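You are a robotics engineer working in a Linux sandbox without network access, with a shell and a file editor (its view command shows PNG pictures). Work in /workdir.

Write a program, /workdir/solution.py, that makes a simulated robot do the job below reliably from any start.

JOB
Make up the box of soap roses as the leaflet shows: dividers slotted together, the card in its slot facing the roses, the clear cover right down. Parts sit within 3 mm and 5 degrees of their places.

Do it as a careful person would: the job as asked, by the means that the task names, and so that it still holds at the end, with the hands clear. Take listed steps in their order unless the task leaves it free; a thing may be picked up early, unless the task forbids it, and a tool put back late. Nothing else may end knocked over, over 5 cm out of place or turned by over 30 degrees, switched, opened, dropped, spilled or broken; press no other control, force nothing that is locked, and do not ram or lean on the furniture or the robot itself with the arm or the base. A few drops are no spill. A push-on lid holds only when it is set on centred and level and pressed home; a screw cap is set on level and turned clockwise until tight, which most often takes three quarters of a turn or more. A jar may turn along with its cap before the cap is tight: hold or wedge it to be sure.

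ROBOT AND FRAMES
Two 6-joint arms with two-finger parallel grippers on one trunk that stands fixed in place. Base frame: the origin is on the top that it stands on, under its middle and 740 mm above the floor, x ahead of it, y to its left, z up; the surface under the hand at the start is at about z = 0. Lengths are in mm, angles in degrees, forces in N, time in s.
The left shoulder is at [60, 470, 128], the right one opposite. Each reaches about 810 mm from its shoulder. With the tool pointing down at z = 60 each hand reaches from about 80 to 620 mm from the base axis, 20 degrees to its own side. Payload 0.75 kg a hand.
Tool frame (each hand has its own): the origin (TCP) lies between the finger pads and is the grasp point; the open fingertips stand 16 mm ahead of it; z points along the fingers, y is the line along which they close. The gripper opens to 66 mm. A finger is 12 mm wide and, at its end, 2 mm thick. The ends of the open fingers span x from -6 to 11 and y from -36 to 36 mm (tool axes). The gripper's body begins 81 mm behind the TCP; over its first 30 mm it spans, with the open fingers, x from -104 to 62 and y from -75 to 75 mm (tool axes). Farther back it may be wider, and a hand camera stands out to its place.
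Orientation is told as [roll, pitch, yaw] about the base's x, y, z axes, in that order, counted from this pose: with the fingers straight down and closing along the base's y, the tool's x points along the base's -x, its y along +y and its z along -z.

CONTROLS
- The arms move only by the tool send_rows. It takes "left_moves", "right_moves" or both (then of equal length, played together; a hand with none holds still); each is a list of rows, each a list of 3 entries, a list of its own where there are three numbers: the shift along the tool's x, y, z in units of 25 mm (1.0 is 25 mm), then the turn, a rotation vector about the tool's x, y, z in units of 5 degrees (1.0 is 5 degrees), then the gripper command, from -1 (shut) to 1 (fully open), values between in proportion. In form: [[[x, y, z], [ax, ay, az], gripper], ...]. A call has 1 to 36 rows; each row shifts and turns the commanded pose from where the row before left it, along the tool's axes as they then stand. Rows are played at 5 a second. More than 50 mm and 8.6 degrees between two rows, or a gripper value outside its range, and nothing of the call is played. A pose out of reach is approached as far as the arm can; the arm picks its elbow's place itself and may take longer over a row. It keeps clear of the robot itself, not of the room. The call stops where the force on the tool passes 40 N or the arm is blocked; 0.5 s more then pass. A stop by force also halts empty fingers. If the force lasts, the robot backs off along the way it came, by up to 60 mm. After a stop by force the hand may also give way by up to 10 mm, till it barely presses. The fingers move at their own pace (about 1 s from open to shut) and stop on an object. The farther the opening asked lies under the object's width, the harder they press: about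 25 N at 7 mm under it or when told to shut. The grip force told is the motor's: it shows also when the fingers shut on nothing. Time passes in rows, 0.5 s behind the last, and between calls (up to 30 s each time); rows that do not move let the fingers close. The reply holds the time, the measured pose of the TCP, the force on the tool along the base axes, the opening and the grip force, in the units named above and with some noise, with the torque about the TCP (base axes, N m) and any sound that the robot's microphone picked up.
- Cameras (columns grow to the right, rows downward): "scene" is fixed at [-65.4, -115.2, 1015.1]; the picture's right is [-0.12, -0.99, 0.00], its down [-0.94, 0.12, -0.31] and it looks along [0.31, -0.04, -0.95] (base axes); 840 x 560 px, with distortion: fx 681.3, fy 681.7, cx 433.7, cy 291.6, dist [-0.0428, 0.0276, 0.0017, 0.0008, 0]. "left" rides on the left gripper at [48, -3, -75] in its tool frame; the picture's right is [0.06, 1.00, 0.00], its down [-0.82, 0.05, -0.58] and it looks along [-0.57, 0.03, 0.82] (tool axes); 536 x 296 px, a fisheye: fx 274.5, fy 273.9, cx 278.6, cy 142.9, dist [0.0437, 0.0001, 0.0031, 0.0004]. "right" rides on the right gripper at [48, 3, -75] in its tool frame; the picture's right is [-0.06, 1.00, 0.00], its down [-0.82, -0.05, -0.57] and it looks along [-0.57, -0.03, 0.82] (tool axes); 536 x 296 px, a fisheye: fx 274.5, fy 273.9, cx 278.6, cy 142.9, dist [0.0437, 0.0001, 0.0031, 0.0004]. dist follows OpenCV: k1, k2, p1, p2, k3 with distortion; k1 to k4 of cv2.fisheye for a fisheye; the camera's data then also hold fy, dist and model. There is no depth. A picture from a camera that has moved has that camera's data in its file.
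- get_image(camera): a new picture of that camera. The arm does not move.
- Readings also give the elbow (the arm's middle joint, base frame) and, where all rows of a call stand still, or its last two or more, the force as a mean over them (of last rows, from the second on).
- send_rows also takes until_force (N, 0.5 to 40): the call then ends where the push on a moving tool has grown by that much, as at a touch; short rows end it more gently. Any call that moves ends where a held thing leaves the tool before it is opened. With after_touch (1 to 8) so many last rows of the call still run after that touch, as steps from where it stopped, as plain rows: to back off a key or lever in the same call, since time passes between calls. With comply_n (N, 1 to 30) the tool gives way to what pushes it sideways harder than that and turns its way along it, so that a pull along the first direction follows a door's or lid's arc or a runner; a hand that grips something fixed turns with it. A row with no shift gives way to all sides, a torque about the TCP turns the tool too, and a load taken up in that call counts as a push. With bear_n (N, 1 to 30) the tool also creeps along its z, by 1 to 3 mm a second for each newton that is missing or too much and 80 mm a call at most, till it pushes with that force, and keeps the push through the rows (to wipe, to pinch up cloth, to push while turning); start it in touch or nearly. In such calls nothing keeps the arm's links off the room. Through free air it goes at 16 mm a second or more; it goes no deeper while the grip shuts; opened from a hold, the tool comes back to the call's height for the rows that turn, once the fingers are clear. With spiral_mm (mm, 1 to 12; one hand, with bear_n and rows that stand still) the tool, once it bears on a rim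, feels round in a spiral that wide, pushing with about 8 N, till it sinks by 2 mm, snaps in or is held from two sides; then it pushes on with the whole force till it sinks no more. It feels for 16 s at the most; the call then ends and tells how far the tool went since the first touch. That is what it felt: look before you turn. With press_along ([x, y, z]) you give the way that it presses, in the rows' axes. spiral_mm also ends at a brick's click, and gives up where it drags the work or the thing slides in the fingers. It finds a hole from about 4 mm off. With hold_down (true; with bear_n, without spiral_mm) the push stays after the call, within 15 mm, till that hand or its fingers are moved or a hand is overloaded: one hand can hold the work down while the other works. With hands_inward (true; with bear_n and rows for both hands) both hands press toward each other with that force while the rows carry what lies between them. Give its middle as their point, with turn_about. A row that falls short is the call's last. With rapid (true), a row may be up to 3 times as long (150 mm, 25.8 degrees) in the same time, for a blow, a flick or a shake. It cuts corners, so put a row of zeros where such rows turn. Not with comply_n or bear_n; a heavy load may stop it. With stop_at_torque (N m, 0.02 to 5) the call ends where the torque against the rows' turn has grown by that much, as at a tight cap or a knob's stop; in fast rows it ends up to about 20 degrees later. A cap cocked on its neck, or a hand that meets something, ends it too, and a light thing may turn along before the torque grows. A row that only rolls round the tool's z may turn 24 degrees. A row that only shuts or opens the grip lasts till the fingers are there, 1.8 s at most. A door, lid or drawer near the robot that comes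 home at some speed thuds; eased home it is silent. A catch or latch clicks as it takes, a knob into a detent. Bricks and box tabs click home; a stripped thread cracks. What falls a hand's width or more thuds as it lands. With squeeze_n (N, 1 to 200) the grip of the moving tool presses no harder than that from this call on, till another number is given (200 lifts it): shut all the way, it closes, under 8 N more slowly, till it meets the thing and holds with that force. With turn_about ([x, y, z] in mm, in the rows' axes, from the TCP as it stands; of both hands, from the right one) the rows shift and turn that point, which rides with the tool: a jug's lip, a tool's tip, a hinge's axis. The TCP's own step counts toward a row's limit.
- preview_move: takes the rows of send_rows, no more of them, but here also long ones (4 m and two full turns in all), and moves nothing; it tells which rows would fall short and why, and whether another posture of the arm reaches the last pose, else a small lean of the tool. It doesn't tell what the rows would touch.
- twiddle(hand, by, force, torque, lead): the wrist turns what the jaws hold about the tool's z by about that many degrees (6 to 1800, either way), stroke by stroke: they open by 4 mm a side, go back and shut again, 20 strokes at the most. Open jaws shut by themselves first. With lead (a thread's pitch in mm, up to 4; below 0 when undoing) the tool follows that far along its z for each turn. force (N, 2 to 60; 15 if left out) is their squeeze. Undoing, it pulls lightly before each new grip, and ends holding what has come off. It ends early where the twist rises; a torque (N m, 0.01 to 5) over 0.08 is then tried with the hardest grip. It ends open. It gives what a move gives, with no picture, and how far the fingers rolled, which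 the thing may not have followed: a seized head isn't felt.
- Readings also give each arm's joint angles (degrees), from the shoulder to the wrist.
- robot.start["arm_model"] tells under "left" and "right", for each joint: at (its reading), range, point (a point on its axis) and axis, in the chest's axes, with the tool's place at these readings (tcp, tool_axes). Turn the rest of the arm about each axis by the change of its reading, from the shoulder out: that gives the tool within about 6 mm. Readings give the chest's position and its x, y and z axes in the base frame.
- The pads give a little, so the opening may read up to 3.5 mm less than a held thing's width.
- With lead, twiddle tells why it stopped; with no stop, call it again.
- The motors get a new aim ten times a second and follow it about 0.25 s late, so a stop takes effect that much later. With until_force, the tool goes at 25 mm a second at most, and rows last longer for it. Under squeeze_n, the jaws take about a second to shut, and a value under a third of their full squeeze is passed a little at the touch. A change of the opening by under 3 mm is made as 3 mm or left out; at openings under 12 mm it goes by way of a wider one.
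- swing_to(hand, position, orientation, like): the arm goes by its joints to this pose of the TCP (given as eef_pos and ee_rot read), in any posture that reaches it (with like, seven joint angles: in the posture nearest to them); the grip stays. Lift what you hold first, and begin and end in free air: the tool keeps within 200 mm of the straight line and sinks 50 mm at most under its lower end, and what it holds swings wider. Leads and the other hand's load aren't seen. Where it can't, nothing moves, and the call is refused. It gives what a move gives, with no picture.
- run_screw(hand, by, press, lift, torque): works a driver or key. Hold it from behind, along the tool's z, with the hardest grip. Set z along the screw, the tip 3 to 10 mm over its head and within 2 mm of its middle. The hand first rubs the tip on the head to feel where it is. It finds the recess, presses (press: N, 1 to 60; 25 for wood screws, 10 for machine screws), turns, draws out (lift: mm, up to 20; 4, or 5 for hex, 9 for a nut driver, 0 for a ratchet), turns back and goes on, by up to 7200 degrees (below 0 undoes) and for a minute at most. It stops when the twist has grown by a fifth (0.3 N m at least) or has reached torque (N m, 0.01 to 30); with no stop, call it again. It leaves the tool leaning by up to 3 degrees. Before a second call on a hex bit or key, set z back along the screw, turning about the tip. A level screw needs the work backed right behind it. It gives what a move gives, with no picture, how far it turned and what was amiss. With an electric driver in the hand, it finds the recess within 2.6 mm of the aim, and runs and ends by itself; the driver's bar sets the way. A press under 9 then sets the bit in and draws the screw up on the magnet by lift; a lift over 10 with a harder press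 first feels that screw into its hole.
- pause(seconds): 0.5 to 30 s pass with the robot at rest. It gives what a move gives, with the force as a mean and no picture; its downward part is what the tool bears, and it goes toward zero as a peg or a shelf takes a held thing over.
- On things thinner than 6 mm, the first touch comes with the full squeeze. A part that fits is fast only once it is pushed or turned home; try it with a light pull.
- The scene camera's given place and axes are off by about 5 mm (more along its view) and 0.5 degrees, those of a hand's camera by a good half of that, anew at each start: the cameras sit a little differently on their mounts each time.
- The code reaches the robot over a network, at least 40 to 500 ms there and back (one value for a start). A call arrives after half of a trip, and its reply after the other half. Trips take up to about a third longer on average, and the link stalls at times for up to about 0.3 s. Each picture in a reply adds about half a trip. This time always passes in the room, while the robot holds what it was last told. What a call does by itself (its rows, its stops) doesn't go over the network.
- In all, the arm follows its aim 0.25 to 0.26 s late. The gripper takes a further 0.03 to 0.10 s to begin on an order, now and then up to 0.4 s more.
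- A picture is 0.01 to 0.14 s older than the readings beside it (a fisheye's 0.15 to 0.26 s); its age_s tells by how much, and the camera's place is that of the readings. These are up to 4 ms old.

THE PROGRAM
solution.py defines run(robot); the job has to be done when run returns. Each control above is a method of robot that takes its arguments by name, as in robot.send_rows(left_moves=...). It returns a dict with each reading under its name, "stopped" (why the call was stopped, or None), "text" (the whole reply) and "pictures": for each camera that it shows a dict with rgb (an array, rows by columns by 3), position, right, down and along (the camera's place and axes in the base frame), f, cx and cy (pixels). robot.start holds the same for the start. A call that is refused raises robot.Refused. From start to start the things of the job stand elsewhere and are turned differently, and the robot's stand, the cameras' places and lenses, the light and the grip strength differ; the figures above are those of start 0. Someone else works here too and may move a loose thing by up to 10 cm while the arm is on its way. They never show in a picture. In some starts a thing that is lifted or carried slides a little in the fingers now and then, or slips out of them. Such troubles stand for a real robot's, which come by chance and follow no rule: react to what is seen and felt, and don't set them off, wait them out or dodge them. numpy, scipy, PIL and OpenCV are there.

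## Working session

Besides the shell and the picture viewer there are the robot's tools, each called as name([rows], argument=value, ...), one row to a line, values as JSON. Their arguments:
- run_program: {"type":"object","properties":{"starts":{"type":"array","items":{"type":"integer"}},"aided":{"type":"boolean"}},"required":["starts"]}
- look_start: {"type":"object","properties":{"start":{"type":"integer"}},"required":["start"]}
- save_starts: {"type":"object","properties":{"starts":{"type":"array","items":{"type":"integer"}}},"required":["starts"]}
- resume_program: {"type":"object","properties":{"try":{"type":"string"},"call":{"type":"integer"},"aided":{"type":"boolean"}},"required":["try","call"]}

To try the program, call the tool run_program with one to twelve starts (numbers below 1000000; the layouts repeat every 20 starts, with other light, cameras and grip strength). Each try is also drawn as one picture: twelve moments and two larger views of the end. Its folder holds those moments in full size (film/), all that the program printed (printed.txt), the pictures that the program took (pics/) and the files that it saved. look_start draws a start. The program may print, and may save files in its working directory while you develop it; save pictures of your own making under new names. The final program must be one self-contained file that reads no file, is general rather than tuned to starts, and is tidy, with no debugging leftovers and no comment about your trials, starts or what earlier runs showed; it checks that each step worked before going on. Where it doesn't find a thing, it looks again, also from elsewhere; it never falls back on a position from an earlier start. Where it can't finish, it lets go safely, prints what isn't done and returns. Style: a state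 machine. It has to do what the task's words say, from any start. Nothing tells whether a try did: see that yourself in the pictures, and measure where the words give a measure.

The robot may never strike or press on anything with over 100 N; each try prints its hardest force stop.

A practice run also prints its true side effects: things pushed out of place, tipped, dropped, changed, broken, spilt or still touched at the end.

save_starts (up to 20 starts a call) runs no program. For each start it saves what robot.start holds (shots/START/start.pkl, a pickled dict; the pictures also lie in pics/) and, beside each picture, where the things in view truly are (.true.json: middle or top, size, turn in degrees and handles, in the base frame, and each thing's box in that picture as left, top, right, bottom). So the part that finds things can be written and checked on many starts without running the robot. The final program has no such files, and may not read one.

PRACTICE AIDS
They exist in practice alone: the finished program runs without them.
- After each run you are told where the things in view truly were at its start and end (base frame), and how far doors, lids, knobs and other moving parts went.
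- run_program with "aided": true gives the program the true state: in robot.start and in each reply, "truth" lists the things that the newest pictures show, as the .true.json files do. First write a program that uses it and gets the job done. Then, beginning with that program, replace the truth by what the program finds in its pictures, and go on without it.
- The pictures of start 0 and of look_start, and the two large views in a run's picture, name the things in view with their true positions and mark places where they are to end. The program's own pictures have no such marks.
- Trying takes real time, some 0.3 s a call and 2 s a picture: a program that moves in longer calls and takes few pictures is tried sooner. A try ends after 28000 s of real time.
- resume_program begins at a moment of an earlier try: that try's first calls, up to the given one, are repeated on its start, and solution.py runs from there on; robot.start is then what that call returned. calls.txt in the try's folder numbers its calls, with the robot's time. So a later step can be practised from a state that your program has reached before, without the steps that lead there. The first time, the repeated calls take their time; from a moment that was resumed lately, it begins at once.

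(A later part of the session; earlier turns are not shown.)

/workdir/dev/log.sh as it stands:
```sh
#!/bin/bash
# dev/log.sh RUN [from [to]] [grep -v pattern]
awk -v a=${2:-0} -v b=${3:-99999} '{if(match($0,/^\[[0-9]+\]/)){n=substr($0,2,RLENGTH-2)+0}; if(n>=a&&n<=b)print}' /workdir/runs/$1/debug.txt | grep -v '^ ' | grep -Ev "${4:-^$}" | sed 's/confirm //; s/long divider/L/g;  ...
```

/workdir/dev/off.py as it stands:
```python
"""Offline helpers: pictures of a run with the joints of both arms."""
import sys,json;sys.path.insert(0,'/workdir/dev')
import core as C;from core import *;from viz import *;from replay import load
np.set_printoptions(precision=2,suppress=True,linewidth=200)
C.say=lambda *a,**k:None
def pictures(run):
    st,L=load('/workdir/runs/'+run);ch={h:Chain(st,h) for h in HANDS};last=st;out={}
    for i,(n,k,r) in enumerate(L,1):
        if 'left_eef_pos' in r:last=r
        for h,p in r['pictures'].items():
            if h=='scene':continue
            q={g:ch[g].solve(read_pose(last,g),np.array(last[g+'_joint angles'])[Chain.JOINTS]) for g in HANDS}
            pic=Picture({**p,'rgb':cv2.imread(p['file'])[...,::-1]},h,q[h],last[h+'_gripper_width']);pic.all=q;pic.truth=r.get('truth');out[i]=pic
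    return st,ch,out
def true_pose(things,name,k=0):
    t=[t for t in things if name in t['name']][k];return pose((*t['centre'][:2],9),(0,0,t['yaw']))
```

```bash
cd /workdir && export OMP_NUM_THREADS=1 OPENBLAS_NUM_THREADS=1 && dev/log.sh 020_start54 420 522 "==|tray True" | cut -c1-130; python dev/show.py 020_start54 s1.5 c2 445 449 505
```

```text
[421] V1 True 40/40 21/21 19/19
[421] sight V1 [1.4 29.4 31. ] 0.0 r0.0 p0.0 true [1.6 29.5 30. ] -43 t0
[421] misfit V1 1.43
[425] P1 True 85/87 44/45 41/42
[425] review P1 [-63. 27.6 31. ] 0.0 r0.0 p-0.0 true [-62.9 26.4 30. ] -32 t0
[425] misfit P1 1.36
[425] P2 True 98/104 49/55 49/49
[425] review P2 [63.1 29. 31. ] 0.0 r0.0 p-0.0 true [62.8 28.6 31. ] 52 t0
[425] misfit P2 0.09
[425] P3 True 120/120 60/60 60/60
[425] review P3 [-0. -35.1 31. ] 0.0 r-0.0 p-0.0 true [0.2 -34.9 31. ] 46 t0
[425] misfit P3 0.12
[425] V1 True 115/120 58/60 57/60
[425] review V1 [1.4 29.5 31. ] 0.0 r-0.0 p0.0 true [1.6 29.5 30. ] -43 t0
[425] misfit V1 1.5
[425] V2 True 84/84 42/42 42/42
[425] review V2 [-63.3 -34. 31. ] 0.0 r0.0 p-0.0 true [-62.4 -34.4 30. ] 4 t0
[425] misfit V2 1.03
[425] V3 True 96/96 46/46 50/50
[425] review V3 [62.4 -33.5 31. ] 0.0 r0.0 p-0.0 true [62.8 -33.1 30. ] -61 t0
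[425] misfit V3 1.64
[425] plan 0.0 cover [0. 0.] right [0. 0. 71.8 0. 0. 0. ] True
[427] cover None 91/122 5/30 86/92
[427] cover None 86/115 3/26 83/89 x4
[429] cover True 142/153 45/48 97/105
[431] cover True 66/66 5/5 61/61
[431] before grip cover [-50.8 -204.2 42.6] -26.7 r-0.2 p0.7 true [-49.4 -204.9 43. ] -26 t0
[436] down 9 [0. -0.5 0.1]
[437] down 0 [-0.5 1.5 -0.2]
[438] at grip [-0.36 -0.03 -0.68 -0.09 -0.03 0.12]
[439] shut 13.5 [-0.91 -0.28 -0.56 -0.19 0.17 0.12]
[441] cover True 39/39 5/5 34/34
[441] lifted cover [-51.8 -204.5 66.7] -26.7 r-0.4 p0.6 true [-49.4 -204.9 68. ] -26 t0
[445] tray None 133/283 75/107 57/176
[445] cover True 122/125 18/20 104/105
[445] sight cover [3.9 0.3 130.6] -2.5 r-3.8 p0.3 true [0.9 -0.5 129. ] 0 t1
[450] cover True 117/119 5/5 112/114
[450] sight cover [1.7 -0.1 89.8] 0.0 r-0.6 p0.1 true [-1.3 -0.4 89. ] 3 t3
[451] down 29 [0.8 -0.1 2.2]
[455] down 24.0 [-1.1 1.2 3.4]
[456] down 19.0 [-0.1 3.5 7.3]
[457] down 14.0 [0.6 4.6 11.6]
[457] !! the right hand is held up on its way down
[463] cover True 134/148 26/31 108/117
[463] sight cover [0.6 -1.6 134.5] -0.3 r-0.8 p1.5 true [-3.6 -2.7 134. ] 3 t2
[467] cover True 132/152 19/28 113/124
[467] sight cover [0.3 0.1 87. ] 0.0 r0.1 p0.5 true [-4. -1.3 86. ] 3 t3
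[468] down 29 [-0.2 -0.5 -0.1]
[469] down 24.0 [-0.7 1. 3.3]
[470] down 19.0 [0.7 3.6 7.2]
[471] down 14.0 [1. 4.7 11.8]
[471] !! the right hand is held up on its way down
[477] cover True 132/148 26/32 106/116
[477] sight cover [1.9 1. 136.4] -0.8 r-0.6 p1.6 true [-4.9 -0.9 136. ] 3 t2
[481] cover True 130/156 18/30 112/126
[481] sight cover [-0.8 -0. 87.5] 0.2 r0.3 p0.7 true [-7.6 -1.7 87. ] 4 t3
[482] down 29 [0.4 -0.4 -1.1]
[483] down 24.0 [0.2 0.3 2.5]
[484] down 19.0 [1. 2.4 7.3]
[485] down 14.0 [2.2 4.5 11.6]
[485] !! the right hand is held up on its way down
[491] cover True 129/155 20/38 109/117
[491] sight cover [-4.6 -0.7 134.2] 0.1 r-1.2 p1.2 true [-7.6 -1.7 134. ] 3 t2
[496] cover True 118/120 6/7 112/113
[496] sight cover [-0.7 -0.4 88.1] 0.8 r0.7 p0.0 true [-3.6 -0.4 88. ] 3 t4
[497] down 29 [-0.2 0.8 1.5]
[502] down 24.0 [0.6 1.6 2.8]
[503] down 19.0 [-0.6 0.4 -1.8]
[504] down 14.0 [-0.5 -0. -2.2]
[505] cover True 85/103 5/21 80/82
[505] sight cover [-3. -1.7 65.2] -0.9 r0.9 p-3.6 true [-3.2 -1.7 65. ] 0 t5
[505] !! the cover has caught on an edge
[511] cover True 132/141 24/32 108/109
[511] sight cover [0.8 0.7 131.3] -0.3 r-1.0 p-0.1 true [0.9 1.8 131. ] 1 t3
[514] cover True 125/135 13/21 112/114
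[514] sight cover [-0.5 -1. 88.3] 0.2 r0.3 p0.5 true [-0.9 0.5 88. ] 1 t4
[515] down 29 [0.7 -0.4 0.9]
[516] down 24.0 [-0.6 2.8 2.6]
[517] down 19.0 [-1.2 3.9 3.5]
[518] down 14.0 [-0.1 0.2 -1.9]
[519] tray None 57/169 7/74 50/95
[519] cover True 89/92 7/9 82/83
[519] sight cover [-3.2 -3.4 66. ] -1.6 r1.4 p-4.2 true [-4.5 -2.1 66. ] 0 t6
[519] !! the cover has caught on an edge
```

View /workdir/dev/a.png

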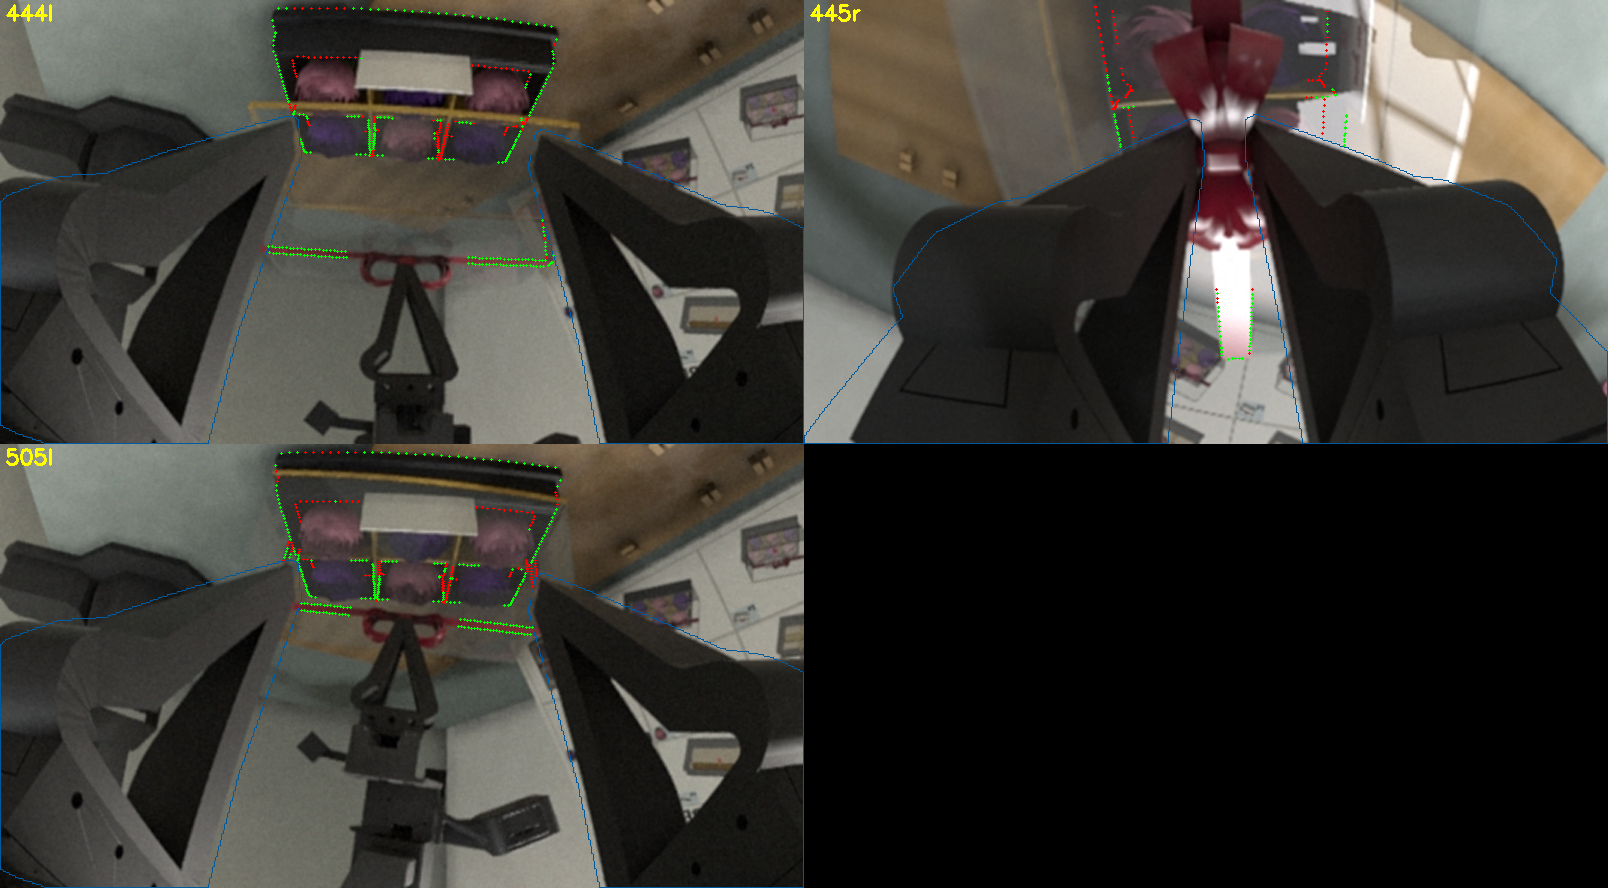

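```bash
cd /workdir && wc -l src/*.py && cat src/a_geometry.py src/b_models.py
```

```text
  200 src/a_geometry.py
  240 src/b_models.py
  131 src/c_vision.py
  280 src/d_world.py
  115 src/e_search.py
  115 src/f_arm.py
  133 src/g_bench.py
  218 src/h_lookout.py
  132 src/i_plan.py
  380 src/j_job.py
 1944 total
"""Makes up the box of soap roses: dividers, card, roses and cover, in the leaflet's order.

The arms' readings are off by degrees, so every hand-camera picture is fitted to edge models of
the fingers and the parts. One Kalman filter holds the arms' errors and the parts' poses.
Lengths are in mm and angles in degrees; a pose is a 4 x 4 matrix.
"""
import collections
import contextlib
import copy
import itertools
from dataclasses import dataclass

import cv2
import numpy as np
from scipy.ndimage import map_coordinates

HANDS = ("left", "right")
OTHER = {"left": "right", "right": "left"}


class Trouble(Exception):
    """A step did not work out as planned."""


class OutOfReach(Trouble):
    """An arm cannot get to where it is wanted."""


class Lost(Trouble):
    """A thing is not where it should be."""

    def __init__(self, name):
        super().__init__(f"the {name} is not where it should be")
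        self.name = name


# ---------------------------------------------------------------- poses

def pose(shift=(0, 0, 0), turn=(0, 0, 0)):
    T = np.eye(4)
    T[:3, :3] = cv2.Rodrigues(np.radians(np.array(turn, float)))[0]
    T[:3, 3] = shift
    return T


def pose6(v):
    return pose(v[:3], v[3:6])


def turn(x=0.0, y=0.0, z=0.0):
    return pose(turn=(0, 0, z)) @ pose(turn=(0, y, 0)) @ pose(turn=(x, 0, 0))


def inverse(T):
    U = np.eye(4)
    U[:3, :3] = T[:3, :3].T
    U[:3, 3] = -T[:3, :3].T @ T[:3, 3]
    return U


def apply(T, points):
    return np.asarray(points, float) @ T[:3, :3].T + T[:3, 3]


def rotation_vector(R):
    v = np.array([R[2, 1] - R[1, 2], R[0, 2] - R[2, 0], R[1, 0] - R[0, 1]]) / 2
    sine, cosine = np.linalg.norm(v), (R[0, 0] + R[1, 1] + R[2, 2] - 1) / 2
    if cosine < -0.99:
        return np.degrees(cv2.Rodrigues(np.ascontiguousarray(R[:3, :3]))[0].ravel())
    return np.degrees(v * np.arctan2(sine, cosine) / max(sine, 1e-12))


def twist(T):
    return np.r_[T[:3, 3], rotation_vector(T)]


def difference(A, B):
    """The shift and the turn, along the base axes, that take pose B to pose A."""
    return np.r_[A[:3, 3] - B[:3, 3], rotation_vector(A[:3, :3] @ B[:3, :3].T)]


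def between(A, B, share):
    d = difference(B, A) * share
    T = pose(turn=d[3:]) @ A
    T[:3, 3] = A[:3, 3] + d[:3]
    return T


def raised(T, height):
    return pose((0, 0, height)) @ T


def heading(T):
    return np.degrees(np.arctan2(T[1, 0], T[0, 0]))


def wrap(angle, period=360.0):
    return (angle + period / 2) % period - period / 2


def unit(v):
    return v / np.maximum(np.linalg.norm(v, axis=-1, keepdims=True), 1e-12)


def norm(v):
    return np.linalg.norm(v, axis=-1)


def lattice(*axes):
    return np.stack(np.meshgrid(*axes, indexing="ij"), -1).reshape(-1, len(axes)).astype(float)


def circle(radius, z, count=12):
    angles = np.arange(count) * 2 * np.pi / count
    return np.c_[radius * np.cos(angles), radius * np.sin(angles), np.full(count, z)]


DOWN = np.diag([-1.0, 1.0, -1.0, 1.0])


def tool_pose(position, yaw=0.0, lean=0.0):
    """The tool pointing down, its camera looking towards yaw, leant so that it points ahead."""
    return pose(position) @ turn(y=-lean, z=yaw) @ DOWN


def read_pose(reply, hand):
    return pose(reply[hand + "_eef_pos"]) @ turn(*reply[hand + "_ee_rot"]) @ DOWN


def frame_of(origin, axes):
    u, _, v = np.linalg.svd(np.transpose(axes))
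    T = pose(origin)
    T[:3, :3] = u @ v
    return T


def camera_pose(data):
    return frame_of(data["position"], [data["right"], data["down"], data["along"]])


class Chain:
    """An arm's six joints as the robot describes them."""
    JOINTS = [0, 1, 3, 4, 5, 6]

    def __init__(self, start, hand):
        model = start["arm_model"][hand]
        chest = frame_of(start["chest position"], start["chest axes"])
        self.zero = np.array(model["at"])[self.JOINTS]
        self.limits = np.array(model["range"])[self.JOINTS]
        self.points = apply(chest, np.array(model["point"])[self.JOINTS])
        self.axes = unit(np.array(model["axis"])[self.JOINTS] @ chest[:3, :3].T)
        self.tool = chest @ frame_of(model["tcp"], model["tool_axes"])
        self.shoulder = self.points[1]
        self.mount = inverse(read_pose(start, hand)) @ camera_pose(start["pictures"][hand])

    def frames(self, q):
        """The tool's pose, and each joint's axis and a point on it."""
        T, axes, points = np.eye(4), np.empty((6, 3)), np.empty((6, 3))
        for j, angle in enumerate(q - self.zero):
            axes[j] = T[:3, :3] @ self.axes[j]
            points[j] = T[:3, :3] @ self.points[j] + T[:3, 3]
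            step = pose(turn=self.axes[j] * angle)
            step[:3, 3] = self.points[j] - step[:3, :3] @ self.points[j]
            T = T @ step
        return T @ self.tool, axes, points

    def forward(self, q):
        return self.frames(q)[0]

    def jacobian(self, q):
        T, axes, points = self.frames(q)
        return T, np.r_[np.radians(np.cross(axes, T[:3, 3] - points)).T, axes.T]

    def solve(self, T, q):
        """The joint angles near q that give the pose T, or None."""
        q = np.array(q, float)
        for _ in range(25):
            now, J = self.jacobian(q)
            error = difference(T, now)
            if np.abs(error).max() < 2e-3:
                return q
            step = np.linalg.solve(J.T @ J + 1e-4 * np.eye(6), J.T @ error)
            q += step * min(1.0, 20 / np.abs(step).max())
        return None

    def reach(self, T):
        """The joint angles that give the pose T with the elbow up, or None."""
        q = self.zero.copy()
        for j, vector in ((0, lambda U: U[:3, 3] - self.shoulder), (5, lambda U: U[:3, 0])):
            now, axes, _ = self.frames(q)
            a, b = (np.cross(axes[j], vector(U)) for U in (now, T))
            q[j] += np.degrees(np.arctan2(np.cross(a, b) @ axes[j], a @ b))
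        q = self.solve(T, q)
        return None if q is None else wrap(q)

    def leverage(self, q):
        """The hand's lever about each joint, in units of the forearm's length."""
        T, axes, points = self.frames(q)
        arms = apply(T, (0, 0, -90)) - points
        return (arms[:, 0] * axes[:, 1] - arms[:, 1] * axes[:, 0]) / 300


# ---------------------------------------------------------------- the things and their shapes

class Shape:
    """Boxes that make up a thing, and sample points on the edges that may show as its outline."""
    roughness = 0.0

    def __init__(self, colour):
        self.colour = colour
        self.boxes, self.colours = np.empty((0, 6)), np.empty(0, "U6")
        self.points, self.tangents = np.empty((0, 3)), np.empty((0, 3))

    def box(self, a, b, colour=None):
        self.boxes = np.vstack([self.boxes, np.r_[np.minimum(a, b), np.maximum(a, b)]])
        self.colours = np.append(self.colours, colour or self.colour)

    def edge(self, a, b, step=4.0):
        a, b = np.array(a, float), np.array(b, float)
        count = max(1, round(norm(b - a) / step))
        shares = (np.arange(count) + 0.5) / count
        self.points = np.vstack([self.points, a + shares[:, None] * (b - a)])
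        self.tangents = np.vstack([self.tangents, np.tile(unit(b - a), (count, 1))])

    def ring(self, x, front, back, z, step=4.0):
        corners = [(-x, front, z), (x, front, z), (x, back, z), (-x, back, z)]
        for a, b in zip(corners, corners[1:] + corners[:1]):
            self.edge(a, b, step)

    def samples(self, eye):
        return self.points, self.tangents

    def refine(self, points):
        """Where sample points truly lie."""
        return points

    def hit(self, eye, rays):
        """For each ray, the distance to the first box that it meets, and that box's colour."""
        solid = self.colours != "clear"
        boxes, colours = self.boxes[solid], self.colours[solid]
        with np.errstate(divide="ignore", invalid="ignore"):
            a, b = (boxes[:, :3] - eye) / rays[:, None], (boxes[:, 3:] - eye) / rays[:, None]
        enter, leave = np.minimum(a, b).max(2), np.maximum(a, b).min(2)
        enter[(enter > leave) | (enter < 0)] = np.inf
        return enter.min(1), colours[enter.argmin(1)]

    def distance(self, points):
        """How far each point is from the thing; below 0 inside it."""
        out = np.maximum(self.boxes[:, :3] - points[:, None], points[:, None] - self.boxes[:, 3:])
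        return (norm(np.maximum(out, 0)) + np.minimum(out.max(2), 0)).min(1)

    def underside(self):
        low, high = self.boxes[:, :3].min(0), self.boxes[:, 3:].max(0)
        return lattice(np.linspace(low[0], high[0], 9), np.linspace(low[1], high[1], 5), [low[2]])


class Rose:
    """A rose's petals show as a ball, which is flat on top and flares a little under that."""
    middle, radius, roughness = np.array([0.0, 0.0, 27.0]), 23.1, 1.6
    rises = (-0.6, -0.3, -0.1, 0.1, 0.35, 0.5, 0.7, 0.8, 0.9)
    bulges = {"pink": (0.3, -0.6, -0.1, 0.5, 1.2, 0.3, -1.2, -2.3, -3.8),
              "purple": (0.1, -0.8, -0.9, -0.3, 0.4, -0.3, -1.2, -2.2, -4.0)}

    def __init__(self, colour):
        self.colour = colour

    def refine(self, points):
        outward = unit(points - self.middle)
        return points + outward * np.interp(outward[:, 2:], self.rises, self.bulges[self.colour])

    def samples(self, eye):
        sight = self.middle - eye
        sine = min(self.radius / norm(sight), 0.99)
        outward = circle(1, 0, 60) @ np.linalg.svd(sight[None])[2][[1, 2, 0]]
        points = self.middle + self.radius * (np.sqrt(1 - sine ** 2) * outward - sine * unit(sight))
        return points, np.cross(unit(sight), outward)

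    def hit(self, eye, rays):
        sight = self.middle - eye
        along = rays @ sight
        inside = self.radius ** 2 - sight @ sight + along ** 2
        distance = np.where((inside > -1e-6) & (along > 0), along - np.sqrt(np.abs(inside)), np.inf)
        return distance, np.full(len(rays), self.colour)

    def distance(self, points):
        return norm(points - (0, 0, 24)) - self.radius

    def underside(self):
        return circle(18, 0)


# The board's axes: from the middle of the long divider's clips, x along them, y towards the leaflet.
BOARD_TOP, BOARD_LOW, BOARD_HIGH = 9.0, np.array([-330, -240]), np.array([330, 30])
LEAFLET_FOOT, LEAFLET_SLOPE = 47.0, 0.36
TALLEST = 105.0

# The tray's axes: x along its length, y towards the card's pocket, z up from its foot.
INNER, FRONT, BACK, MIDDLE, POCKET = 94.0, -66.0, 60.0, -3.0, 64.0
FLOOR, LEDGE, RIM, PITCH = 10.5, 10.0, 36.0, 63.0
COVER_TOP = 68.8


def tray_shape():
    s = Shape("black")
    s.box((-INNER, FRONT, 1), (INNER, BACK, FLOOR), "cream")
    s.box((-102, -74, 0), (102, 74, LEDGE))
    for x, y, height in ((95.7, 67.8, RIM), (97.0, 69.1, RIM - 4)):
        s.ring(x, -y, y, height)
        for side, face in ((-1, FRONT), (1, BACK)):
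            s.box((-x, face, 0), (x, side * y, height))
            s.box((side * INNER, -y, 0), (side * x, y, height))
    for corner in itertools.product((-x, x), (-y, y)):
        s.edge((*corner, LEDGE + 2), (*corner, RIM - 5))
    for height in (FLOOR, RIM):
        s.ring(INNER, FRONT, BACK, height)
    for height in (0, LEDGE):
        s.ring(102, -74, 74, height, 6.0)
    guides = [((side * INNER, MIDDLE, 0), (-side, 0, 0)) for side in (-1, 1)]
    guides += [((side * PITCH / 2, y, 0), (0, way, 0)) for side in (-1, 1) for y, way in ((FRONT, 1), (BACK, -1))]
    for foot, inward in guides:
        out, across = np.array(inward) * 4.0, np.cross(inward, (0, 0, 1))
        low, high = np.array([0, 0, FLOOR]), np.array([0, 0, RIM - 8])
        for side in (-1, 1):
            a, b = foot + across * side * 1.5, foot + across * side * 4.8
            s.box(a + low, b + out + high + (0, 0, 3))
            s.edge(a + out + low, b + out + low)
            for p in (a, b):
                s.edge(p + low + out * 0.3, p + out + low, 2.0)
                s.edge(p + out + low, p + out + high, 3.0)
    return s


def plate_shape(colour, length, thickness, height, notches=()):
    """An upright plate along x, with its foot at z = 0; notches are (x, z0, z1)."""
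    s = Shape(colour)
    s.length, s.height = length, height
    x, y = length / 2, thickness / 2
    cuts = [-x] + [n[0] + side * 1.4 for n in notches for side in (-1, 1)] + [x]
    for i, (x0, x1) in enumerate(zip(cuts, cuts[1:])):
        if i % 2:
            _, z0, z1 = notches[i // 2]
            s.box((x0, -y, 0 if z0 else z1), (x1, y, z0 if z0 else height))
            for xe, ye in itertools.product((x0, x1), (-y, y)):
                s.edge((xe, ye, z0 + 3), (xe, ye, z1 - 4), 3.0)
            continue
        s.box((x0, -y, 0), (x1, y, height))
        for ye, z in itertools.product((-y, y), (0, height)):
            s.edge((x0 + 3, ye, z), (x1 - 3, ye, z), 3.0)
    for xe in (-x, x):
        for ye in (-y, y):
            s.edge((xe, ye, 3), (xe, ye, height - 1), 2.0)
        s.edge((xe, -0.3, height), (xe, 0.3, height), 0.2)
    return s


def cover_shape():
    """The clear cover shows by its ribbon, which runs along x over the top and down both ends."""
    s = Shape("red")
    x, y, top, s.length = 100.15, 5.9, COVER_TOP, 200
    s.box((-100, -72, 0), (100, 72, top), "clear")
    s.box((-x, -y, top - 0.2), (x, y, top))
    s.box((-37, -17, top), (37, 17, 87), "other")
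    for end in (-1, 1):
        s.box((end * x, -y, 0), (end * (x - 0.2), y, top))
        s.edge((end * x, 2 - y, top), (end * x, y - 2, top), 1.5)
        for side in (-y, y):
            s.edge((end * 39, side, top), (end * (x - 2), side, top), 2.5)
            s.edge((end * x, side, 4), (end * x, side, top - 2), 3.0)
    return s


def cells(*places):
    return [pose((column * PITCH, MIDDLE + row * 32, FLOOR)) for column, row in places]


# The leaflet's steps: each kind of part, its shape, and its seats in the tray's frame.
STEPS = {
    "long divider": (plate_shape("gold", 187, 2, 28, [(side * PITCH / 2, 14, 28) for side in (-1, 1)]),
                     [pose((0, MIDDLE, FLOOR))]),
    "short divider": (plate_shape("gold", 125, 2, 28, [(0, 0, 14)]),
                      [pose((side * PITCH / 2, MIDDLE, FLOOR), (0, 0, 90)) for side in (-1, 1)]),
    "card": (plate_shape("white", 72, 1, 58), [pose((0, POCKET, FLOOR))]),
    "pink rose": (Rose("pink"), cells((-1, 1), (1, 1), (0, -1))),
    "purple rose": (Rose("purple"), cells((0, 1), (-1, -1), (1, -1))),
    "cover": (cover_shape(), [pose((0, 0, LEDGE))]),
}
KIND = {f"{kind} {i + 1}" if len(seats) > 1 else kind: kind
        for kind, (_, seats) in STEPS.items() for i in range(len(seats))}
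SHAPES = {"tray": tray_shape(), **{name: STEPS[kind][0] for name, kind in KIND.items()}}


# ---------------------------------------------------------------- the hand's shape

FINGER_TIP = np.array([2.6, 0.0, 16.0])
FULL_OPENING = 66.0

# Convex pieces of one finger, with y counted from its inner face.
FINGER_PIECES = (
    [(7.7, 0, 16), (-2.5, 0, 16), (7.7, 1.7, 16), (-2.5, 1.7, 16),
     (17, 4.5, -30.6), (-19.3, 4.7, -30.6), (17, 21.6, -30.6), (-19.3, 21.6, -30.6)],
    [(-19.3, 4.7, -30.6), (-30, 7.7, -60), (-30, 30, -60), (5, 7.7, -62), (5, 30, -62), (10, 21, -30.6)],
    [(23.6, 6, -43), (23.6, 19.5, -43), (25, 23, -50), (24, 24.5, -57), (24, 7, -57), (17, 21.6, -31),
     (12, 26, -60), (12, 7, -60)],
    [(22, 7, -58), (22, 23, -58), (22, 27, -74), (22, 8, -74), (0, 27, -70), (0, 8, -70)])
FINGER_SKIN = np.vstack([np.linspace(FINGER_PIECES[0][:4], FINGER_PIECES[0][4:], 18).reshape(-1, 3),
                         *FINGER_PIECES[1:]])
BODY_SKIN = np.vstack([lattice(np.linspace(-110, 68, 9), np.linspace(-81, 81, 8), [-75]),
                       lattice([-110, 68], [-81, 0, 81], [-130]), lattice([48, 70], [-24, 0, 24], [-58])])


def hand_points(opening):
    finger = FINGER_SKIN + (0, opening / 2, 0)
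    return np.vstack([finger, finger * (1, -1, 1), BODY_SKIN])


def hand_shape():
    """Boxes round a nearly shut hand, as it hides things from the other hand's camera."""
    s = Shape("other")
    s.box((-7, -8, 4), (11, 8, 18))
    s.box((-13, -15, -12), (15, 15, 4))
    s.box((-30, -30, -81), (28, 30, -12))
    s.box((-104, -75, -200), (62, 75, -75))
    return s


HAND_SHAPE = hand_shape()


def finger_edges(opening):
    """Points on the fingers' straight outline edges, their tangents, and the way into the finger."""
    lines = (((5.6, 0.1, 16), (-0.4, 0.1, 16), 5, (0, 1, 0)),
             ((-4.3, 0.63, 10.7), (-25.2, 6.4, -47.3), 24, (0, 1, 0)),
             ((8.2, 2.85, 13.2), (15.2, 17.6, -21.3), 16, (-1, 0, 0)))
    points, tangents, inward = [], [], []
    for side, (a, b, count, into) in itertools.product((-1, 1), lines):
        mirror = np.array([1, side, 1])
        points.append((np.linspace(a, b, count) + (0, opening / 2, 0)) * mirror)
        tangents.append(np.tile(unit(np.subtract(b, a)) * mirror, (count, 1)))
        inward.append(np.tile(into * mirror, (count, 1)))
    return np.vstack(points), np.vstack(tangents), np.vstack(inward)
```

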